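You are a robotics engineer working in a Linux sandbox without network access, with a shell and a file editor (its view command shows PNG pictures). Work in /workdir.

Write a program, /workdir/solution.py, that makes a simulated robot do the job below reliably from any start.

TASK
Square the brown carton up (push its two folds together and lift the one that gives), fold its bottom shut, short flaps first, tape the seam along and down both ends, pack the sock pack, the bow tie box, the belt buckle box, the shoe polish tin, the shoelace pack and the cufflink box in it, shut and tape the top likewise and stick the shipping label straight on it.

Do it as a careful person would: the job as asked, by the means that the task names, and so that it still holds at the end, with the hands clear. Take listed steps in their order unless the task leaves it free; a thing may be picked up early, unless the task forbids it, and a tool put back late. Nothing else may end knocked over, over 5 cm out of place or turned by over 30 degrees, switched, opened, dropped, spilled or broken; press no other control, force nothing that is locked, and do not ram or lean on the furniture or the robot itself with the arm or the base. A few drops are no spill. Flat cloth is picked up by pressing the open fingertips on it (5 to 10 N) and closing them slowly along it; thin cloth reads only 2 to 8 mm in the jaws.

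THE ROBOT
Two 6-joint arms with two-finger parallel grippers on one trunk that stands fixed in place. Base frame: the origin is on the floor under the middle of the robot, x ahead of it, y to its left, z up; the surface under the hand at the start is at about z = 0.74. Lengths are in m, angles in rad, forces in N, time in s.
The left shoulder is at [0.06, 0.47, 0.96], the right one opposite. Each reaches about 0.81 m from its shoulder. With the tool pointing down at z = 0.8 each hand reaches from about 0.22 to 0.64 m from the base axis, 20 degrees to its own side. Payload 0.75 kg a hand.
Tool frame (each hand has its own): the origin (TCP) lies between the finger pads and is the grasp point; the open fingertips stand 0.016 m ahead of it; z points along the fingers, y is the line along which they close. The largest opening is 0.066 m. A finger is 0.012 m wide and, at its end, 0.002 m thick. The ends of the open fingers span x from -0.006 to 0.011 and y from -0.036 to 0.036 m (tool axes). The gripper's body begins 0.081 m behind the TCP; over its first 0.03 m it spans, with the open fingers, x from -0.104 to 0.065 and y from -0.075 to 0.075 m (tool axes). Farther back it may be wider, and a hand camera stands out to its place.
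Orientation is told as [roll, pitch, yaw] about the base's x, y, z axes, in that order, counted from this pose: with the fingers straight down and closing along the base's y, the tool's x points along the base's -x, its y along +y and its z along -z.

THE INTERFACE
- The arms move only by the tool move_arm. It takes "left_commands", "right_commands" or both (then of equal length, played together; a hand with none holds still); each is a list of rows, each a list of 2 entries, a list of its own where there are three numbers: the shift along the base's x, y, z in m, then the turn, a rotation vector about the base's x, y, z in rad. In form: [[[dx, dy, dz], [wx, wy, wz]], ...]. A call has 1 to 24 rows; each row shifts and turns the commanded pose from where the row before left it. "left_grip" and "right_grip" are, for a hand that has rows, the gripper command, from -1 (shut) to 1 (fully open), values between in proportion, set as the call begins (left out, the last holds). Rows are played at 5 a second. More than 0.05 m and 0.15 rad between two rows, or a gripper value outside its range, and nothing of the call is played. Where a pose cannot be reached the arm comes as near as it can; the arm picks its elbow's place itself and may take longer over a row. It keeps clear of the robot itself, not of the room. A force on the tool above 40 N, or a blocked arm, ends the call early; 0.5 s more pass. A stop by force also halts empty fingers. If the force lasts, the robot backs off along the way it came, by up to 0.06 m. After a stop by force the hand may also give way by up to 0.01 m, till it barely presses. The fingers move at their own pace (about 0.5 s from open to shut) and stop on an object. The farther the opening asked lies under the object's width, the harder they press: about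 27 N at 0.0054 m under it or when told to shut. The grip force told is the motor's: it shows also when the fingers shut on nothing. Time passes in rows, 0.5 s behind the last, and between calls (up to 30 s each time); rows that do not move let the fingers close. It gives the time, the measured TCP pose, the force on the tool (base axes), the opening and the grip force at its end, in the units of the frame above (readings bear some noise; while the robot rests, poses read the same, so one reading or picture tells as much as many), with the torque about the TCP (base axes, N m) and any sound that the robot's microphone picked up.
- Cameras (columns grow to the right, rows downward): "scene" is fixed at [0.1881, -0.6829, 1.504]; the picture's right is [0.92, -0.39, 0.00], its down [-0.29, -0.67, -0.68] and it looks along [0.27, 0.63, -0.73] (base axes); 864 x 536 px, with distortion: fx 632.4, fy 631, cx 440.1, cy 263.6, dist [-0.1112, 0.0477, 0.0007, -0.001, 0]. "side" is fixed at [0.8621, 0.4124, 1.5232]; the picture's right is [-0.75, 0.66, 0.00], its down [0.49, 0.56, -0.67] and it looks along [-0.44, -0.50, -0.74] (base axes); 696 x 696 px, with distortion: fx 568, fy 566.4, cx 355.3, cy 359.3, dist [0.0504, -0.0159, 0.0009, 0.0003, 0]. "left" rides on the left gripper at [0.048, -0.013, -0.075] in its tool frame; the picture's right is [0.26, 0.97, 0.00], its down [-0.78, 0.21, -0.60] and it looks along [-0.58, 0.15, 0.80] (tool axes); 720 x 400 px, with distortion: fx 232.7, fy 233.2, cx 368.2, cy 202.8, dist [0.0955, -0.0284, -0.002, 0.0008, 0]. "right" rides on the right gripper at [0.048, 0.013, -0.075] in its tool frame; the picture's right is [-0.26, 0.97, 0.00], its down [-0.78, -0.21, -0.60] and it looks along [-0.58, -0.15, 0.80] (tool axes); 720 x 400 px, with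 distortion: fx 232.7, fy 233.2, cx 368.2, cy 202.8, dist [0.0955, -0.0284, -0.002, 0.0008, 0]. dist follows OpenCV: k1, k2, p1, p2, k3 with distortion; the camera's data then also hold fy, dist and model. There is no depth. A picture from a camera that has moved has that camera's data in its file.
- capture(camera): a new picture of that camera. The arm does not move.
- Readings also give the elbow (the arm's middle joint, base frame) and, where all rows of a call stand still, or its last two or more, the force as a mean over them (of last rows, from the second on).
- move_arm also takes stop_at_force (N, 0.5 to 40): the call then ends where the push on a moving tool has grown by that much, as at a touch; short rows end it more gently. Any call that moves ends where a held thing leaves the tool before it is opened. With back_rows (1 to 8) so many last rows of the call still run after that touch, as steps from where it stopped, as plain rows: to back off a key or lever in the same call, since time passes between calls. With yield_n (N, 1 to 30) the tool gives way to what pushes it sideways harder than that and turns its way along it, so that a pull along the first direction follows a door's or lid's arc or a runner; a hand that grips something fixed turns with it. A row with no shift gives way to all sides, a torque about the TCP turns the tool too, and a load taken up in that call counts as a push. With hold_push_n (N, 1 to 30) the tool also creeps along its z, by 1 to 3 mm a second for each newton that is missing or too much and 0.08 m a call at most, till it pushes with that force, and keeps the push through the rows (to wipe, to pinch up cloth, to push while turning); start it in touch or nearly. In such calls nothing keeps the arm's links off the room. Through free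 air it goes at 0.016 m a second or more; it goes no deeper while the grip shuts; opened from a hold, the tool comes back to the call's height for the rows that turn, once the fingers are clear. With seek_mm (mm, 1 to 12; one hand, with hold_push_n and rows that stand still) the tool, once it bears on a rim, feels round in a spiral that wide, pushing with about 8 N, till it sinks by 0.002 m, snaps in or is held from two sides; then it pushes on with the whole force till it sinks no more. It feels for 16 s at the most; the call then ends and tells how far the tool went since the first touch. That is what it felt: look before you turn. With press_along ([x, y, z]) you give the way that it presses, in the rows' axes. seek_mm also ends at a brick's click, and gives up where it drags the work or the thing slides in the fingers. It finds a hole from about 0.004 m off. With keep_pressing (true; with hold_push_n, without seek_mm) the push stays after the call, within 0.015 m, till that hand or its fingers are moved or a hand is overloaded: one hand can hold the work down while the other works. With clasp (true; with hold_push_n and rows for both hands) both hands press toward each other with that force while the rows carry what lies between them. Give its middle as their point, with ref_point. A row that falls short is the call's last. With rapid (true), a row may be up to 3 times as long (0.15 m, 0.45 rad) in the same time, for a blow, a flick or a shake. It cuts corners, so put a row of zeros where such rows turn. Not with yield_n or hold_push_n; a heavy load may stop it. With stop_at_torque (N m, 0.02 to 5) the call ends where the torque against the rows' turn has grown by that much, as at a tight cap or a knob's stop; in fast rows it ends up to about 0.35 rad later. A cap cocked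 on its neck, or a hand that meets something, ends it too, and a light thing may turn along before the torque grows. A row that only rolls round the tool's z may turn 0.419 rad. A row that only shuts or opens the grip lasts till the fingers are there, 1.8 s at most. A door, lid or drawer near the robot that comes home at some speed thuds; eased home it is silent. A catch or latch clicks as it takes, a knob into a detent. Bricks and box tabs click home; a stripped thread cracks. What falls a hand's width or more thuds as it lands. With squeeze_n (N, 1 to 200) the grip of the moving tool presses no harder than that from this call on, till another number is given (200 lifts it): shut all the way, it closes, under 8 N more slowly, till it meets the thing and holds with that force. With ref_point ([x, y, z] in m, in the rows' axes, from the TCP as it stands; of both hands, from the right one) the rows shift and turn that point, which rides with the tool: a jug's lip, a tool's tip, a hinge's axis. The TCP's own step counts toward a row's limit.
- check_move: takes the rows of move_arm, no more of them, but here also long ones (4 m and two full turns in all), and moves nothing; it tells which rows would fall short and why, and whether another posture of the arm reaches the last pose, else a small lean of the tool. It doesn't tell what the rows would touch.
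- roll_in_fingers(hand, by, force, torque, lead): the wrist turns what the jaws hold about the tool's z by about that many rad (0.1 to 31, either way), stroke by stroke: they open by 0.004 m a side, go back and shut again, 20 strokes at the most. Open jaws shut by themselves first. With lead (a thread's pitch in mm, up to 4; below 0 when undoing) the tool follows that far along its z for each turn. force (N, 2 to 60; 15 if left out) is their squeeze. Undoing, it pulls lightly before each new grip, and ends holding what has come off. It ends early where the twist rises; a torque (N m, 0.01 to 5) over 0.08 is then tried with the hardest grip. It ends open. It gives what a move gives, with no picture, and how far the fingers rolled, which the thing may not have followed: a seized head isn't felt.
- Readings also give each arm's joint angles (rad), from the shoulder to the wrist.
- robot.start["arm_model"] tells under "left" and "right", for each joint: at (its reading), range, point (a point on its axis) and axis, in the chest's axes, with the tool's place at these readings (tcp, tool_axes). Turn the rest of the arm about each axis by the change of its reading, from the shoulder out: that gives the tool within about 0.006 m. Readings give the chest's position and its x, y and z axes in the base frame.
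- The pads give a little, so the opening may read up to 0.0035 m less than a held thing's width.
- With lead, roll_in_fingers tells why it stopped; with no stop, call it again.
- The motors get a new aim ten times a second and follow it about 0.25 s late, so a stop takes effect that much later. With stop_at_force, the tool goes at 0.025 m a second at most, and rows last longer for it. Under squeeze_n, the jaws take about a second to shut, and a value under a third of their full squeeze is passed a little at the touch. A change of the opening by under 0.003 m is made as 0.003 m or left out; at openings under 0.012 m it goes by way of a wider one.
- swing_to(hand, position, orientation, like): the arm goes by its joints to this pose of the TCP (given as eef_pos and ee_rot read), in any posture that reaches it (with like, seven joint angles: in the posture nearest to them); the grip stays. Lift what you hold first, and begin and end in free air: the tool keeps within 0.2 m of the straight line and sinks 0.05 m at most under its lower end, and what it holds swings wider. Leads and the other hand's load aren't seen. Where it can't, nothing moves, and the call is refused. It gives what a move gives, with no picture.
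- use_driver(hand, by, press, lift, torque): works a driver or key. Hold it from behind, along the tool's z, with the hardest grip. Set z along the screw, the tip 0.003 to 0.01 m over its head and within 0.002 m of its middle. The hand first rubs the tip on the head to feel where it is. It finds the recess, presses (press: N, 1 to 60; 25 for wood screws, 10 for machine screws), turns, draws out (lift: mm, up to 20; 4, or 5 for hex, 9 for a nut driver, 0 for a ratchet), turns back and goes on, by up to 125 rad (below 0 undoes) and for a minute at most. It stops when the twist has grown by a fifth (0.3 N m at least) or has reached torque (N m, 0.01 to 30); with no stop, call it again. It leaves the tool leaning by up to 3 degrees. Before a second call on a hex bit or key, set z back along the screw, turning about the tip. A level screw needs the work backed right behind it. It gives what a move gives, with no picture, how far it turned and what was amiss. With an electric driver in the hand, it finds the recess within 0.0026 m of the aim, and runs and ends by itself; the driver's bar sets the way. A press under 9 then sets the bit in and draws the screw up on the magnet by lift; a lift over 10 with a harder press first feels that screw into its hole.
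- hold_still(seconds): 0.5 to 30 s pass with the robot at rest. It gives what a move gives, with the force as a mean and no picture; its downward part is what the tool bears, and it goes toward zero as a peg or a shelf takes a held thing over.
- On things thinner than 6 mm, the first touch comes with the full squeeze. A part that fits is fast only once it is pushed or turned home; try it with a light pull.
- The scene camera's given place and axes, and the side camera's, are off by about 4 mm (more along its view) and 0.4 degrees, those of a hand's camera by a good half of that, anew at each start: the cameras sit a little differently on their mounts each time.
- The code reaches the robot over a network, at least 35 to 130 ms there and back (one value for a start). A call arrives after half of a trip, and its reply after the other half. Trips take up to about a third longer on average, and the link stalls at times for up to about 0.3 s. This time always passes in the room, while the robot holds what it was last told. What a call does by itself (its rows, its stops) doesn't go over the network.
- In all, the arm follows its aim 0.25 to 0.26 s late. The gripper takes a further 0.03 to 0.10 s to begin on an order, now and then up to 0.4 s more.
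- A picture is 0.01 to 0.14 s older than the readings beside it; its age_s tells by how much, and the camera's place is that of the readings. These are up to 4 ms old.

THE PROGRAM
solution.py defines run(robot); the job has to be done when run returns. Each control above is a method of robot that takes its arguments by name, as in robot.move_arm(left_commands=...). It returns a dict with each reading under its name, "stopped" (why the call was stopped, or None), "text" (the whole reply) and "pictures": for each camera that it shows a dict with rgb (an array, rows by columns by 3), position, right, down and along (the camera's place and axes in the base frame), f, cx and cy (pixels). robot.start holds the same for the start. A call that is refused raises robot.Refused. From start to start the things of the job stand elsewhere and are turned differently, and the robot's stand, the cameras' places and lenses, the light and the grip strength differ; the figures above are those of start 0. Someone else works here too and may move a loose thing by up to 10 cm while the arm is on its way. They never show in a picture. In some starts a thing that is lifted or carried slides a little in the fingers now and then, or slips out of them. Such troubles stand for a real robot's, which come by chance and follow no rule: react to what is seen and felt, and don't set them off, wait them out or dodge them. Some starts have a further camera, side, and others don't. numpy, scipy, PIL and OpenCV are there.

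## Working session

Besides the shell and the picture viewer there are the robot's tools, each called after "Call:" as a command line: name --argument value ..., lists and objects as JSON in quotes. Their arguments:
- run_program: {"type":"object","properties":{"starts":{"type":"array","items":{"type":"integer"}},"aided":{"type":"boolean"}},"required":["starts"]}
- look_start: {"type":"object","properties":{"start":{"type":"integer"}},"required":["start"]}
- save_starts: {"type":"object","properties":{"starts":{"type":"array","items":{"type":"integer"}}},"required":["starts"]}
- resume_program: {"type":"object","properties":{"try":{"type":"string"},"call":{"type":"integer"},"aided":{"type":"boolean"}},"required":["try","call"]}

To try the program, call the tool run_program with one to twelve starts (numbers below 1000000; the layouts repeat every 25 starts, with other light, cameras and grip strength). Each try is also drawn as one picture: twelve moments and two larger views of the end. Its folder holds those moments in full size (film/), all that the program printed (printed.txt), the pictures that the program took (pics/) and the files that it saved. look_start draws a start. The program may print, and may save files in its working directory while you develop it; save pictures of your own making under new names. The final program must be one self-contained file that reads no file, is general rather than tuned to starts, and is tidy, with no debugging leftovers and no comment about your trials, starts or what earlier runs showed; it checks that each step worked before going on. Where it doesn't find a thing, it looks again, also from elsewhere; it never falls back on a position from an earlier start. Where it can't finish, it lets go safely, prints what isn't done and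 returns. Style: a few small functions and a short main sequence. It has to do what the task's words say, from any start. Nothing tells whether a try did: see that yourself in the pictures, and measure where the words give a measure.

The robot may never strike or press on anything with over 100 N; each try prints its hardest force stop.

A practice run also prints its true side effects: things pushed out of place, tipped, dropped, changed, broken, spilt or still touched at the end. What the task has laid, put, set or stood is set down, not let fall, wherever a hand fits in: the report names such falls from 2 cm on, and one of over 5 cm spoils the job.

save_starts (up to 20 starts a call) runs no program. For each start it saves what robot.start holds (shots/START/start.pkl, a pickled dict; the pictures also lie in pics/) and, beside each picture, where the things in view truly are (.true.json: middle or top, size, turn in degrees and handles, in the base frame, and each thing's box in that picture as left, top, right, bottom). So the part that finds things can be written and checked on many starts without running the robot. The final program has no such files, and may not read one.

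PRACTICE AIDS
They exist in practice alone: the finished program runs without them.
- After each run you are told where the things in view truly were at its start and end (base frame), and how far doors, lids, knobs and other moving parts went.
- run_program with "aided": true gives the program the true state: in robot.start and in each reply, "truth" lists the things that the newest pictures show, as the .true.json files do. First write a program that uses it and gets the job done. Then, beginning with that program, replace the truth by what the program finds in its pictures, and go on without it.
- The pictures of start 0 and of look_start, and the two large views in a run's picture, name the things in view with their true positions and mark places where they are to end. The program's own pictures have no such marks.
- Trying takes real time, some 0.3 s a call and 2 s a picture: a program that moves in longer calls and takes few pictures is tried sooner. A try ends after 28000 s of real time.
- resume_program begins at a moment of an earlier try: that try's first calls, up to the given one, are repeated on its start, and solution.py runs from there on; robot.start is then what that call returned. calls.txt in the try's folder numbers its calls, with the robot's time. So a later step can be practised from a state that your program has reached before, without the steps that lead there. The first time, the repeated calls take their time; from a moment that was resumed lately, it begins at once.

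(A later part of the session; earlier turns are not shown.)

View /workdir/v/m.png

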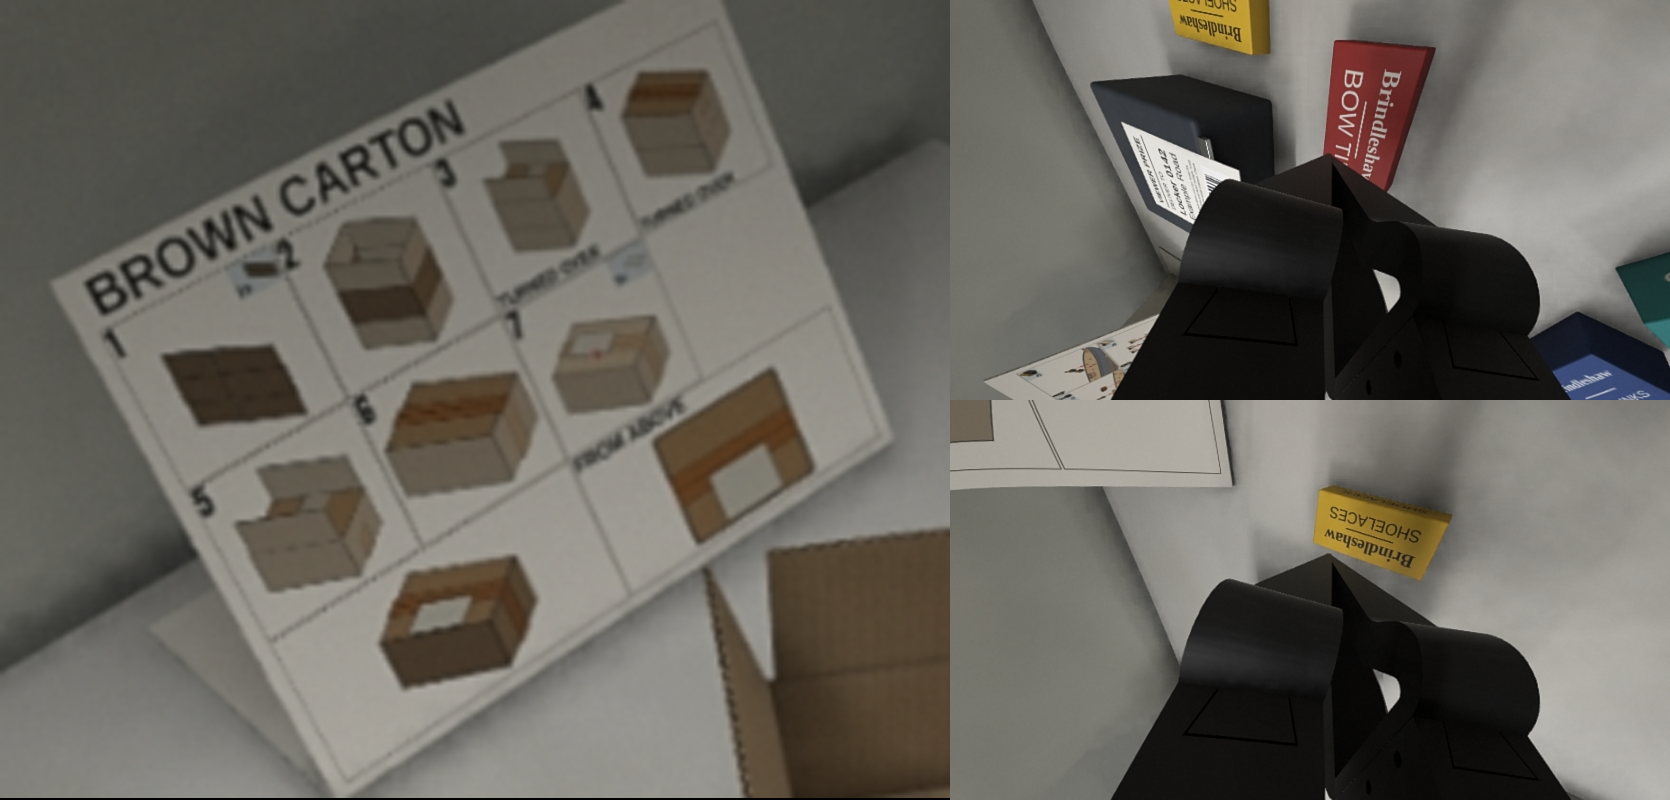

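```bash
cd /workdir; ls dev; wc -l dev/{kin,cam,vis,arm,plan,box,gun,flip,goods,see,base}.py; cat dev/mk.sh
```

```text
a1.py
a10.py
a11.py
a12.py
a13.py
a14.py
a15.py
a16.py
a17.py
a18.py
a19.py
a2.py
a20.py
a3.py
a4.py
a5.py
a6.py
a7.py
a8.py
a9.py
arm.py
base.py
box.py
cam.py
cl.py
dry.py
e1.py
e10.py
e11.py
e12.py
e13.py
e14.py
e15.py
e16.py
e17.py
e18.py
e2.py
e3.py
e4.py
e5.py
e6.py
e7.py
e8.py
e9.py
f1.py
f2.py
f3.py
f4.py
fl.py
flip.py
goods.py
gun.py
gun_old.py
guns.pkl
kin.py
lg
ls
mk.sh
mont.py
o.py
plan.py
pv.py
see.py
t.py
tv.py
vis.py
   40 dev/kin.py
   20 dev/cam.py
   86 dev/vis.py
  157 dev/arm.py
   64 dev/plan.py
   77 dev/box.py
   61 dev/gun.py
   32 dev/flip.py
   83 dev/goods.py
   54 dev/see.py
   80 dev/base.py
  754 total
#!/bin/bash
cd /workdir; cat dev/kin.py dev/cam.py dev/vis.py dev/arm.py dev/plan.py dev/base.py dev/box.py dev/gun.py dev/flip.py dev/goods.py "$@" > solution.py; python3 -m py_compile solution.py
```

```bash
cd /workdir; cat dev/kin.py dev/cam.py dev/vis.py dev/arm.py
```

```text
import numpy as np
from scipy.spatial.transform import Rotation as Rot
DOWN=np.diag([-1.,1,-1])
SIDE={'left':-1,'right':1}
LO=np.array([-3.054,-1.815,0.035,-3.054,-1.833,-3.054]); HI=np.array([3.054,1.222,3.107,3.054,2.199,3.054])
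UPPER=np.array([0.05955,0,0.3]); FORE=0.3; WRIST=0.1997
FLANGE=np.array([[0,0,1.],[0,1,0],[-1,0,0]])
def rx(a): c,s=np.cos(a),np.sin(a); return np.array([[1,0,0],[0,c,-s],[0,s,c]])
def ry(a): c,s=np.cos(a),np.sin(a); return np.array([[c,0,s],[0,1,0],[-s,0,c]])
def rz(a): c,s=np.cos(a),np.sin(a); return np.array([[c,-s,0],[s,c,0],[0,0,1]])
def rv(w): return Rot.from_rotvec(w).as_matrix()
def logr(R): return Rot.from_matrix(R).as_rotvec()
def unit(v): v=np.asarray(v,float); return v/np.linalg.norm(v)
def shoulder(h): return np.array([0.06,-0.47*SIDE[h],0.96])
def chain(h,q):
    s=SIDE[h]; p0=shoulder(h)
    A=rz(s*q[0]); B=A@ry(q[1]); e=p0+B@UPPER
    C=B@ry(q[2]-np.pi/2); w=e+C[:,0]*FORE
    D=C@rx(s*q[3]); E=D@ry(q[4]); F=E@rx(s*q[5])
    pts=[p0,p0,e,w,w,w]; ax=[s*A[:,2],A[:,1],B[:,1],s*C[:,0],D[:,1],s*E[:,0]]
    return w+F[:,0]*WRIST, F@FLANGE, np.array(pts), np.array(ax)
def fk(h,q): return chain(h,q)[:2]
def ik(h,p,R,near):
    s=SIDE[h]; w=p-R[:,2]*WRIST-shoulder(h)
    yaw=np.arctan2(w[1],w[0]); r=np.hypot(w[0],w[1]); d=np.hypot(r,w[2]); L=np.linalg.norm(UPPER)
    if d>L+FORE-1e-4: return None
    a=np.arccos((L*L+d*d-FORE**2)/(2*L*d)); b=np.arccos((L*L+FORE**2-d*d)/(2*L*FORE))
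    off=np.arctan2(UPPER[0],UPPER[2])
    q1=np.pi/2-np.arctan2(w[2],r)-a-off; q2=np.pi-b+off
    M=(rz(yaw)@ry(q1+q2-np.pi/2)).T@R@FLANGE.T
    best=None
    for g in (1,-1):
        q4=g*np.arccos(np.clip(M[0,0],-1,1)); q3=np.arctan2(g*M[1,0],-g*M[2,0]); q5=np.arctan2(g*M[0,1],g*M[0,2])
        q=np.array([s*yaw,q1,q2,s*q3,q4,s*q5])
        if best is None or np.abs(q-near).sum()<np.abs(best-near).sum(): best=q
    return best
def joints(r,h): return np.delete(np.array(r[h+'_joint angles']),2)
def pose(r,h): return np.array(r[h+'_eef_pos']), Rot.from_euler('xyz',r[h+'_ee_rot']).as_matrix()@DOWN
def tool(z,y):
    z=unit(z); y=unit(y-z*np.dot(y,z)); return np.column_stack([np.cross(y,z),y,z])
import cv2
def Kmat(c): return np.array([[c['f'],0,c['cx']],[0,c.get('fy',c['f']),c['cy']],[0,0,1.]])
def caxes(c):
    U,_,V=np.linalg.svd(np.column_stack([c['right'],c['down'],c['along']])); return U@V
def project(c,P):
    X=(np.atleast_2d(P)-np.array(c['position']))@caxes(c)
    x,y=X[:,0]/X[:,2],X[:,1]/X[:,2]; k1,k2,p1,p2,k3=c.get('dist',[0]*5); r=x*x+y*y; g=1+k1*r+k2*r*r+k3*r**3
    return np.column_stack([c['f']*(x*g+2*p1*x*y+p2*(r+2*x*x))+c['cx'],c.get('fy',c['f'])*(y*g+p1*(r+2*y*y)+2*p2*x*y)+c['cy']])
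def rays(c,uv):
    n=cv2.undistortPointsIter(np.array(uv,float).reshape(-1,1,2),Kmat(c),np.array(c.get('dist',[0]*5),float),None,None,(3,30,1e-8)).reshape(-1,2)
    return np.column_stack([n,np.ones(len(n))])@caxes(c).T
def onplane(c,uv,z):
    d=rays(c,uv); o=np.array(c['position']); return o+d*((z-o[2])/d[:,2:3])
def loadpic(f):
    import json
    c=json.load(open(f[:-4]+'.json')); c['rgb']=cv2.imread(f)[:,:,::-1].copy(); return c
def ortho(c,x0,x1,y0,y1,z,res=0.001):
    xs=np.arange(x1,x0,-res); ys=np.arange(y1,y0,-res); X,Y=np.meshgrid(xs,ys,indexing='ij')
    uv=project(c,np.column_stack([X.ravel(),Y.ravel(),np.full(X.size,z)])).astype(np.float32).reshape(X.shape+(2,))
    return cv2.remap(c['rgb'],uv[...,0],uv[...,1],cv2.INTER_CUBIC)
from scipy.optimize import least_squares
from scipy.ndimage import map_coordinates
TABLE=0.74; BOARD=0.0035; LONG=0.24; SHORT=0.17; TALL=0.106; FLAP=0.085
def carton_boxes(p,R,angle,bottom=(0,0,0,0),top=(0,0,0,0)):
    """frame: x bottom->top, y along the long side, z from front wall to back wall; origin middle of front wall's inner face.
    walls order: front,left,back,right"""
    d=SHORT*np.array([0,-np.cos(angle),np.sin(angle)]); A=np.array([0,-LONG/2,0]); c=[A,-A,-A+d,A+d]; X=np.array([1.,0,0]); out=[]
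    for i in range(4):
        a,b=c[i],c[(i+1)%4]; L=np.linalg.norm(b-a); e=(b-a)/L; n=np.cross(X,e); m=(a+b)/2-n*BOARD/2; hh=TALL/2-(i%2)*0.004
        out.append((m,np.column_stack([X,e,n]),np.array([hh,L/2,BOARD/2])))
        for s,f in ((-1,bottom[i]),(1,top[i])):
            u=s*X*np.cos(f)+n*np.sin(f)
            out.append((m+s*hh*X+u*FLAP/2,np.column_stack([u,e,np.cross(u,e)]),np.array([FLAP/2,L/2-0.002-0.001*(i%2),BOARD/2])))
    return [(p+R@m,R@M,h) for m,M,h in out]
def hits(o,d,boxes):
    best=np.full(len(d),np.inf); face=np.full(len(d),-1)
    for k,(m,M,h) in enumerate(boxes):
        a=(o-m)@M; b=d@M; b[b==0]=1e-12; t1=(-np.sign(b)*h-a)/b; t2=(np.sign(b)*h-a)/b
        t=t1.max(1); ok=(t<t2.min(1))&(t>0)&(t<best); best[ok]=t[ok]; face[ok]=3*k+t1.argmax(1)[ok]
    return best,face
def edge_samples(boxes,step=0.008):
    ids=[];loc=[];tan=[]
    for k,(m,M,h) in enumerate(boxes):
        for a in range(3):
            n=int(2*h[a]/step)
            if n<2: continue
            for s1 in (-1,1):
                for s2 in (-1,1):
                    P=np.zeros((n,3)); P[:,a]=((np.arange(n)+.5)/n*2-1)*h[a]; P[:,(a+1)%3]=s1*h[(a+1)%3]; P[:,(a+2)%3]=s2*h[(a+2)%3]
                    ids+= [k]*n; loc.append(P); tan.append(np.tile(np.eye(3)[a],(n,1)))
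    return np.array(ids),np.vstack(loc),np.vstack(tan)
def place(boxes,ids,loc):
    m=np.array([b[0] for b in boxes]); M=np.array([b[1] for b in boxes]); return m[ids]+np.einsum('nij,nj->ni',M[ids],loc)
def outline(c,boxes,hide=()):
    ids,loc,tan=edge_samples(boxes); P=place(boxes,ids,loc); o=np.array(c['position']); X=(P-o)@caxes(c)
    H,W=c['rgb'].shape[:2]; k=(X[:,2]>0.02)&(np.abs(X[:,0])<X[:,2]*W*0.55/c['f'])&(np.abs(X[:,1])<X[:,2]*H*0.55/c['f'])
    ids,loc,tan,P=ids[k],loc[k],tan[k],P[k]
    if not len(ids): return ids,loc,np.zeros((0,2)),np.zeros((0,2))
    uv=project(c,P); t=project(c,place(boxes,ids,loc+tan*0.001))-uv; n=t[:,::-1]*[1,-1]/np.maximum(np.linalg.norm(t,axis=1),1e-9)[:,None]
    a=hits(o,rays(c,uv+0.3*n),boxes)[1]>=0; b=hits(o,rays(c,uv-0.3*n),boxes)[1]>=0
    n[a]*=-1; k=(a!=b)&(hits(o,rays(c,uv+4*n),boxes)[1]<0)&(uv>3).all(1)&(uv<[W-4,H-4]).all(1)
    if len(hide): k&=hits(o,P-o,hide)[0]>1
    return ids[k],loc[k],uv[k],n[k]
def balance(c):
    im=cv2.GaussianBlur(c['rgb'].astype(np.float32),(0,0),0.7)+2; s=im[::4,::4].reshape(-1,3); L=np.log(s); g=s[:,1]
    k=(np.abs(L[:,0]-L[:,2]-0.08)<0.25)&(np.abs(L[:,0]+L[:,2]-2*L[:,1])<0.16)&(g>70); k&=g>np.percentile(g[k],60) if k.sum()>100 else k
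    return im/(np.median(s[k],0) if k.sum()>50 else np.array([150,146,137.]))
def ramp(x,a,b): return np.clip((x-a)/(b-a),0,1)
def card_map(c):
    im=balance(c); L=np.log(im); warm=L[...,0]-L[...,2]; green=L[...,1]-0.6*L[...,0]-0.4*L[...,2]; v=im.max(2)
    card=ramp(warm,0.1,0.4)*ramp(np.abs(green),0.22,0.14)*ramp(warm,1.0,0.85)
    dark=((v<0.42)&(card<0.6))|(v<0.16); blind=cv2.dilate(cv2.morphologyEx(dark.astype(np.uint8),cv2.MORPH_OPEN,np.ones((7,7))),np.ones((5,5)))
    return np.maximum(card,ramp(v,0.55,0.25)),blind
def find_edges(maps,uv,n,reach,k=4):
    S,blind=maps; t=np.arange(-reach-k,reach+k+1); xy=uv[:,None]+t[None,:,None]*n[:,None]; co=[xy[...,1],xy[...,0]]
    s=map_coordinates(S,co,order=1,mode='nearest'); b=map_coordinates(blind,co,order=0,cval=1)
    cs=np.cumsum(np.pad(s,((0,0),(1,0))),1); cb=np.cumsum(np.pad(b.astype(float),((0,0),(1,0))),1); i=np.arange(k,len(t)-k)
    r=((cs[:,i]-cs[:,i-k])-(cs[:,i+k+1]-cs[:,i+1]))/k; r[cb[:,i+k+1]-cb[:,i-k]>0]=0
    j=(r-0.25*np.abs(t[i])/reach).argmax(1); a=np.arange(len(uv)); ok=r[a,j]>0.5
    w=np.maximum(s[:,:-1]-s[:,1:],0)*(np.abs(t[:-1]+.5-t[i][j][:,None])<2.6); at=(w*(t[:-1]+.5)).sum(1)/np.maximum(w.sum(1),1e-6)
    return ok&(w.sum(1)>0.3),uv+at[:,None]*n
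def moved(c,M,d,about):
    A=M@caxes(c); return dict(c,position=about+M@(np.array(c['position'])-about)+d,right=A[:,0],down=A[:,1],along=A[:,2])
def fit(x,sigma,model,views,reaches=(25,14,7,4,3),mean=None):
    """views: (maps, camera(x))"""
    mean=x.copy() if mean is None else mean
    for reach in reaches:
        boxes=model(x); M=[]; tot=0
        for maps,cam in views:
            ids,loc,uv,n=outline(cam(x),boxes)
            if not len(ids): continue
            ok,at=find_edges(maps,uv,n,reach); M.append((cam,ids[ok],loc[ok],at[ok],n[ok])); tot+=(map_coordinates(maps[1],uv.T[::-1],order=0)==0).sum()
        def res(x):
            boxes=model(x); r=np.concatenate([((project(cam(x),place(boxes,ids,loc))-at)*n).sum(1) for cam,ids,loc,at,n in M]); s=max(reach/4,0.8)
            return r,s
        def cost(x):
            r,s=res(x); return np.concatenate([np.sign(r)*np.sqrt(np.log1p((r/s)**2))*0.5,(x-mean)/sigma])
        sol=least_squares(cost,x,x_scale=sigma,max_nfev=12); x=sol.x
    r=res(x)[0]; return x,(np.abs(r)<1.5).sum()/max(tot,1),len(r),np.sqrt(np.diag(np.linalg.inv(sol.jac.T@sol.jac)))
def draw(c,boxes,im=None,col=(0,255,0)):
    im=c['rgb'][:,:,::-1].copy() if im is None else im
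    ids,loc,tan=edge_samples(boxes,0.003); P=place(boxes,ids,loc); o=np.array(c['position']); X=(P-o)@caxes(c)
    k=(hits(o,P-o,boxes)[0]>0.995)&(X[:,2]>0.02)&(np.abs(X[:,0])<1.8*X[:,2])&(np.abs(X[:,1])<1.2*X[:,2])
    for u in project(c,P[k]).round().astype(int):
        if 0<=u[0]<im.shape[1] and 0<=u[1]<im.shape[0]: im[u[1],u[0]]=col
    return im
FRICTION=np.array([5.,13,10,5,3,7])*1e-3; GIVE=np.array([12.5,6,4,13,7,20])*1e-3
MOST_BIAS=GIVE*[5,6,4,1.5,2,0.5]
class Unreachable(Exception): pass
class Arm:
    push=np.zeros(3); pushed=np.zeros(3); lever=np.zeros(3); give=np.zeros(3); grip=1; held=np.zeros((0,4))
    def __init__(s,name,r):
        s.name=name; s.q=joints(r,name); s.way=np.zeros(6); s.bias=np.zeros(6); s.cal=np.zeros(18); s.sent=(pose(r,name)[0]+[0,0,0.008],DOWN); s.load=None
    def true(s,q=None,cal=None):
        c=s.cal if cal is None else cal; p,R=fk(s.name,(s.q if q is None else q)+c[:6]); o=shoulder(s.name); B=rv(c[9:12])
        return o+B@(p-o)+c[6:9],B@R
    def solve(s,P,near=None):
        c=s.cal; o=shoulder(s.name); B=rv(c[9:12]).T; q=ik(s.name,o+B@(P[0]-c[6:9]-o),B@P[1],(s.q if near is None else near)+c[:6])
        if q is None: raise Unreachable(f'{s.name} {P[0]}')
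        q=q-c[:6]
        if (q<LO+0.03).any() or (q>HI-0.03).any() or q[2]<0.5: raise Unreachable(f'{s.name} {P[0]} {q}')
        return q
    def follow(s,P,q0):
        try:
            q=s.solve(P,q0)
            if np.abs(q-q0).max()<0.3: return q
        except Unreachable:
            if abs(q0[4])>0.3: raise
        q=q0.copy()
        for _ in range(6):
            p,R=s.true(q); _,_,pts,ax=chain(s.name,q+s.cal[:6]); J=np.vstack([np.cross(ax,p-pts).T*1000,ax.T*60,np.eye(6)*3])
            q=np.clip(q+np.linalg.lstsq(J,np.concatenate([(P[0]-p)*1000,logr(P[1]@R.T)*60,(q0-q)*3]),rcond=None)[0],LO+0.03,HI-0.03)
        p,R=s.true(q)
        if np.linalg.norm(p-P[0])>0.002 or np.linalg.norm(logr(P[1]@R.T))>0.06: raise Unreachable(f'{s.name} {P[0]} {q}')
        return q
    def track(s,poses,step=0.03,turn=0.1,q=None):
        q=s.q if q is None else q; a=s.true(q); out=[]
        for b in poses:
            d=b[0]-a[0]; t=logr(b[1]@a[1].T); n=int(max(np.linalg.norm(d)/step,np.linalg.norm(t)/turn))+1
            for k in range(1,n+1): q=s.follow((a[0]+d*k/n,rv(t*k/n)@a[1]),q); out.append(q)
            a=b
        return out
    def sweep(s,q,start=None):
        a=s.q if start is None else start; n=int(np.abs(q-a).max()/0.1)+1
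        return [a+(q-a)*k/n for k in range(1,n+1)]
    def sag(s,q):
        p,R,pts,ax=chain(s.name,q); tau=lambda P: np.cross(P-pts,[0,0,-1.]).__mul__(ax).sum(1)
        out=tau(p-0.1*R[:,2])*[0,0.055,0.0,0.16,0.12,0]
        if s.load is not None: out+=tau(p+R@s.load[0])*s.load[1]*GIVE
        return out
    def aim(s,q,part=1):
        d=q-s.q; s.way=np.clip(s.way+d/0.002,-1,1); s.q=q; p,R,pts,ax=chain(s.name,q); F=np.array(s.pushed)*(1-part)+np.array(s.push)*part
        if part==1: s.pushed=s.push
        return fk(s.name,np.clip(q+FRICTION*s.way-s.sag(q)+s.bias+GIVE*(np.cross(ax,p+R@s.lever-pts)@F),LO+0.005,HI-0.005))
    def relax(s): s.push=s.give=np.zeros(3); s.bias=np.zeros(6)
    def felt(s,r):
        """The force that the hand puts on things, from how far the joints lag behind their aim."""
        q=s.read(r); p,R,pts,ax=chain(s.name,q); lag=ik(s.name,*s.sent,q)-q+s.sag(q)-FRICTION*s.way
        return np.linalg.lstsq(np.cross(ax,p+R@s.lever-pts)*(GIVE/FRICTION)[:,None],lag/FRICTION,rcond=None)[0]
    def read(s,r): return ik(s.name,*pose(r,s.name),joints(r,s.name))
class Rig:
    def __init__(s,robot):
        s.robot=robot; s.r=robot.start; s.L=Arm('left',s.r); s.R=Arm('right',s.r); s.arms={'left':s.L,'right':s.R}; s.fixed={n:np.zeros(6) for n in ('scene','side') if n in s.r['pictures']}
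    def other(s,a): return s.L if a is s.R else s.R
    def call(s,name,**kw):
        for h,a in s.arms.items(): a.grip=kw.get(h+'_grip',a.grip)
        r=getattr(s.robot,name)(**kw)
        if 'clock' in r: s.r=r
        return r
    def play(s,left=None,right=None,**kw):
        paths={a:list(p) for a,p in ((s.L,left),(s.R,right)) if p is not None}; n=max(len(p) for p in paths.values()); rows={a:[] for a in paths}
        for k in range(n):
            goal={a:a.aim(p[min(k,len(p)-1)],(k+1)/n) for a,p in paths.items()}
            delta={a:(g[0]-a.sent[0],logr(g[1]@a.sent[1].T)) for a,g in goal.items()}
            m=int(max(max(np.linalg.norm(d)/0.049,np.linalg.norm(t)/0.148) for d,t in delta.values()))+1
            for a,(d,t) in delta.items(): rows[a]+=[[(d/m).tolist(),(t/m).tolist()]]*m; a.sent=goal[a]
        for k in range(0,len(rows[a]),24):
            r=s.call('move_arm',**{a.name+'_commands':v[k:k+24] for a,v in rows.items()},**kw)
            if r['stopped'] or 'out of reach' in r['text']:
                for a in paths: a.sent=pose(r,a.name); a.q=a.read(r); a.way[:]=0; a.push=a.pushed=np.zeros(3)
                return False
        return True
    def go(s,left=None,right=None,step=0.03,turn=0.1,**kw):
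        t={a.name:a.track(p if isinstance(p,list) else [p],step,turn) for a,p in ((s.L,left),(s.R,right)) if p is not None}
        return s.play(**t,**kw)
    def settle(s,*arms,tol=0.002,tries=3):
        for _ in range(tries):
            todo={}
            for a in arms:
                q=a.read(s.r); e=a.q-q; (p,R),(p2,R2)=a.true(),a.true(q)
                if np.linalg.norm(p-p2)<tol and np.linalg.norm(logr(R@R2.T))<tol*5: continue
                big=np.abs(e)>0.0015; a.bias+=np.clip(e,-0.03,0.03)*big; a.way=np.where(big,np.where(a.way*e<0,0.7*np.sign(e),a.way),a.way); todo[a.name]=[a.q]
            if not todo: return
            s.play(**todo)
    def servo(s,**ways):
        """Go through lists of steps (pose, push, normal), a call each, making up for what the soft joints have lagged.
        Along a normal the hand keeps its push instead and finds its own place."""
        for steps in zip(*ways.values()):
            steps={s.arms[h]:step for h,step in zip(ways,steps)}
            for a,step in steps.items(): a.push=step[1]
            if not s.go(**{a.name:(P[0]+a.give,P[1]) for a,(P,*_) in steps.items()},step=0.012): return False
            for a,(P,_,*normal) in steps.items():
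                q=a.read(s.r); p,R=a.true(q)
                for n in normal: a.give=np.clip(a.give+n*(n@(p-P[0]-a.give+(R-P[1])@a.lever)),-0.02,0.02); a.q=a.follow((P[0]+a.give,P[1]),a.q)
                e=a.q-q; a.bias=np.clip(a.bias+0.7*e*(np.abs(e)>0.0015),-MOST_BIAS,MOST_BIAS)
        return True
    def swing(s,a,q):
        """Let the robot itself take an arm to these joints, which rows can't do past the stretched wrist."""
        before=a.q; g=a.aim(q); e=Rot.from_matrix(g[1]@DOWN.T).as_euler('xyz')
        try: s.call('swing_to',hand=a.name,position=g[0].tolist(),orientation=e.tolist(),like=np.insert(q,2,0).tolist()); a.sent=g
        except s.robot.Refused: a.q=before; s.play(**{a.name:a.sweep(q)})
    def slew(s,a,goal):
        """Straight joint move; tells whether the arm has got there."""
        path=a.sweep(goal); bent=lambda q:abs(q[4])>(0.12 if min(a.q[4],goal[4])>0.12 else 0.3)
        while path:
            n=next((k for k,q in enumerate(path) if not bent(q)),len(path))
            if n and bent(a.q):
                if not s.play(**{a.name:path[:n]}): return False
            else:
                n=min(next((k+1 for k,q in enumerate(path) if bent(q)),len(path)),10); s.swing(a,path[n-1])
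            path=path[n:]; q=a.read(s.r)
            if np.abs(q-a.q).max()>0.5 and abs(a.q[4])>0.12: a.q=q; return False
        return True
    def at(s,a): return a.true(a.read(s.r))
    def shoot(s,name):
        c=dict(s.call('capture',camera=name)['pictures'][name],name=name)
        if name in SIDE: c['q']=s.arms[name].read(s.r); c['read']=pose(s.r,name)
        return c
    def camera(s,c,cal=None):
        if c['name'] in SIDE:
            a=s.arms[c['name']]; cal=a.cal if cal is None else cal; p,R=a.true(c['q'],cal); p0,R0=c['read']; o=R0.T@(np.array(c['position'])-p0)+cal[12:15]
            A=R@rv(cal[15:18])@R0.T@caxes(c); return dict(c,position=p+R@o,right=A[:,0],down=A[:,1],along=A[:,2])
        cal=s.fixed[c['name']] if cal is None else cal
        return moved(c,rv(cal[3:]),cal[:3],np.array(c['position']))
    def look(s,name): return s.camera(s.shoot(name))
HAND_CAM={'left':np.array([0.048,-0.013,-0.075]),'right':np.array([0.048,0.013,-0.075])}
def view_pose(h,target,eye,roll):
    """tool pose whose camera, at eye, has target a little above the fingers"""
    look=unit(target-eye); s=unit(np.cross([0,0,1.],(target-shoulder(h))*[1,1,0])); R=tool(look,s)@rz(roll)@ry(0.5)
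    return eye-R@HAND_CAM[h],R
PARK={'left':np.array([-0.1,-0.35,1.9,0,1.4,0]),'right':np.array([-0.1,-0.35,1.9,0,1.4,0])}
ARM_SIGMA=np.array([.015,.015,.015,.05,.05,.04]+[.008]*3+[.008]*3+[.002]*3+[.004]*3); FIXED_SIGMA=np.array([.005]*3+[.006]*3)
def flat_boxes(x): return carton_boxes(np.array([x[0],x[1],TABLE+BOARD]),rz(x[2]),np.radians(2.2))
def calibrate(rig,flat):
    mid=np.array([flat[0],flat[1],TABLE])+rz(flat[2])@[0,-0.085,0]; shots=[]
    for a in (rig.R,rig.L):
        u=unit((mid-shoulder(a.name))*[1,1,0]); v=np.cross([0,0,1.],u); far=np.linalg.norm((mid-shoulder(a.name))[:2])
        for back,side,up,roll in [(0.10,0,0.33,0),(0.12,0.1,0.28,1.3),(0.22,0.12,0.24,0.3),(0.22,-0.12,0.24,-0.3),(0.12,-0.1,0.28,-1.3),(0.0,0,0.27,-2.2),(0.26,0,0.22,0)]:
            for extra in (0,0.04,0.08,0.12,0.16,0.2,0.25,0.3):
                try:
                    eye=mid-u*(back+extra)+v*side+[0,0,up]; eye[0]=min(eye[0],0.52); P=view_pose(a.name,mid,eye,roll); q=a.solve(P,np.array([0,0,1.5,0,1,0]))
                    if q[2]>0.8: break
                except Unreachable: q=None
            if q is None: continue
            rig.play(**{a.name:a.sweep(q)}); shots.append(rig.shoot(a.name))
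        rig.play(**{a.name:a.sweep(PARK[a.name])})
    shots+=[rig.shoot(n) for n in rig.fixed]
    part={'left':slice(3,21),'right':slice(21,39),'scene':slice(39,45),'side':slice(45,51)}; sigma=np.concatenate([[.02,.02,.05],ARM_SIGMA,ARM_SIGMA,FIXED_SIGMA,FIXED_SIGMA])
    x,inl,n,sd=fit(np.concatenate([flat,np.zeros(48)]),sigma,flat_boxes,[(card_map(c),lambda x,c=c:rig.camera(c,x[part[c['name']]])) for c in shots],(35,20,8,4,3))
    for h in SIDE: rig.arms[h].cal=x[part[h]]
    for k in rig.fixed: rig.fixed[k]=x[part[k]]
    log('calib',x[:3],inl,n,'\n',np.round(x[3:21]*1000),'\n',np.round(x[21:39]*1000),'\n',np.round(x[39:]*1000))
    return x[:3]
```

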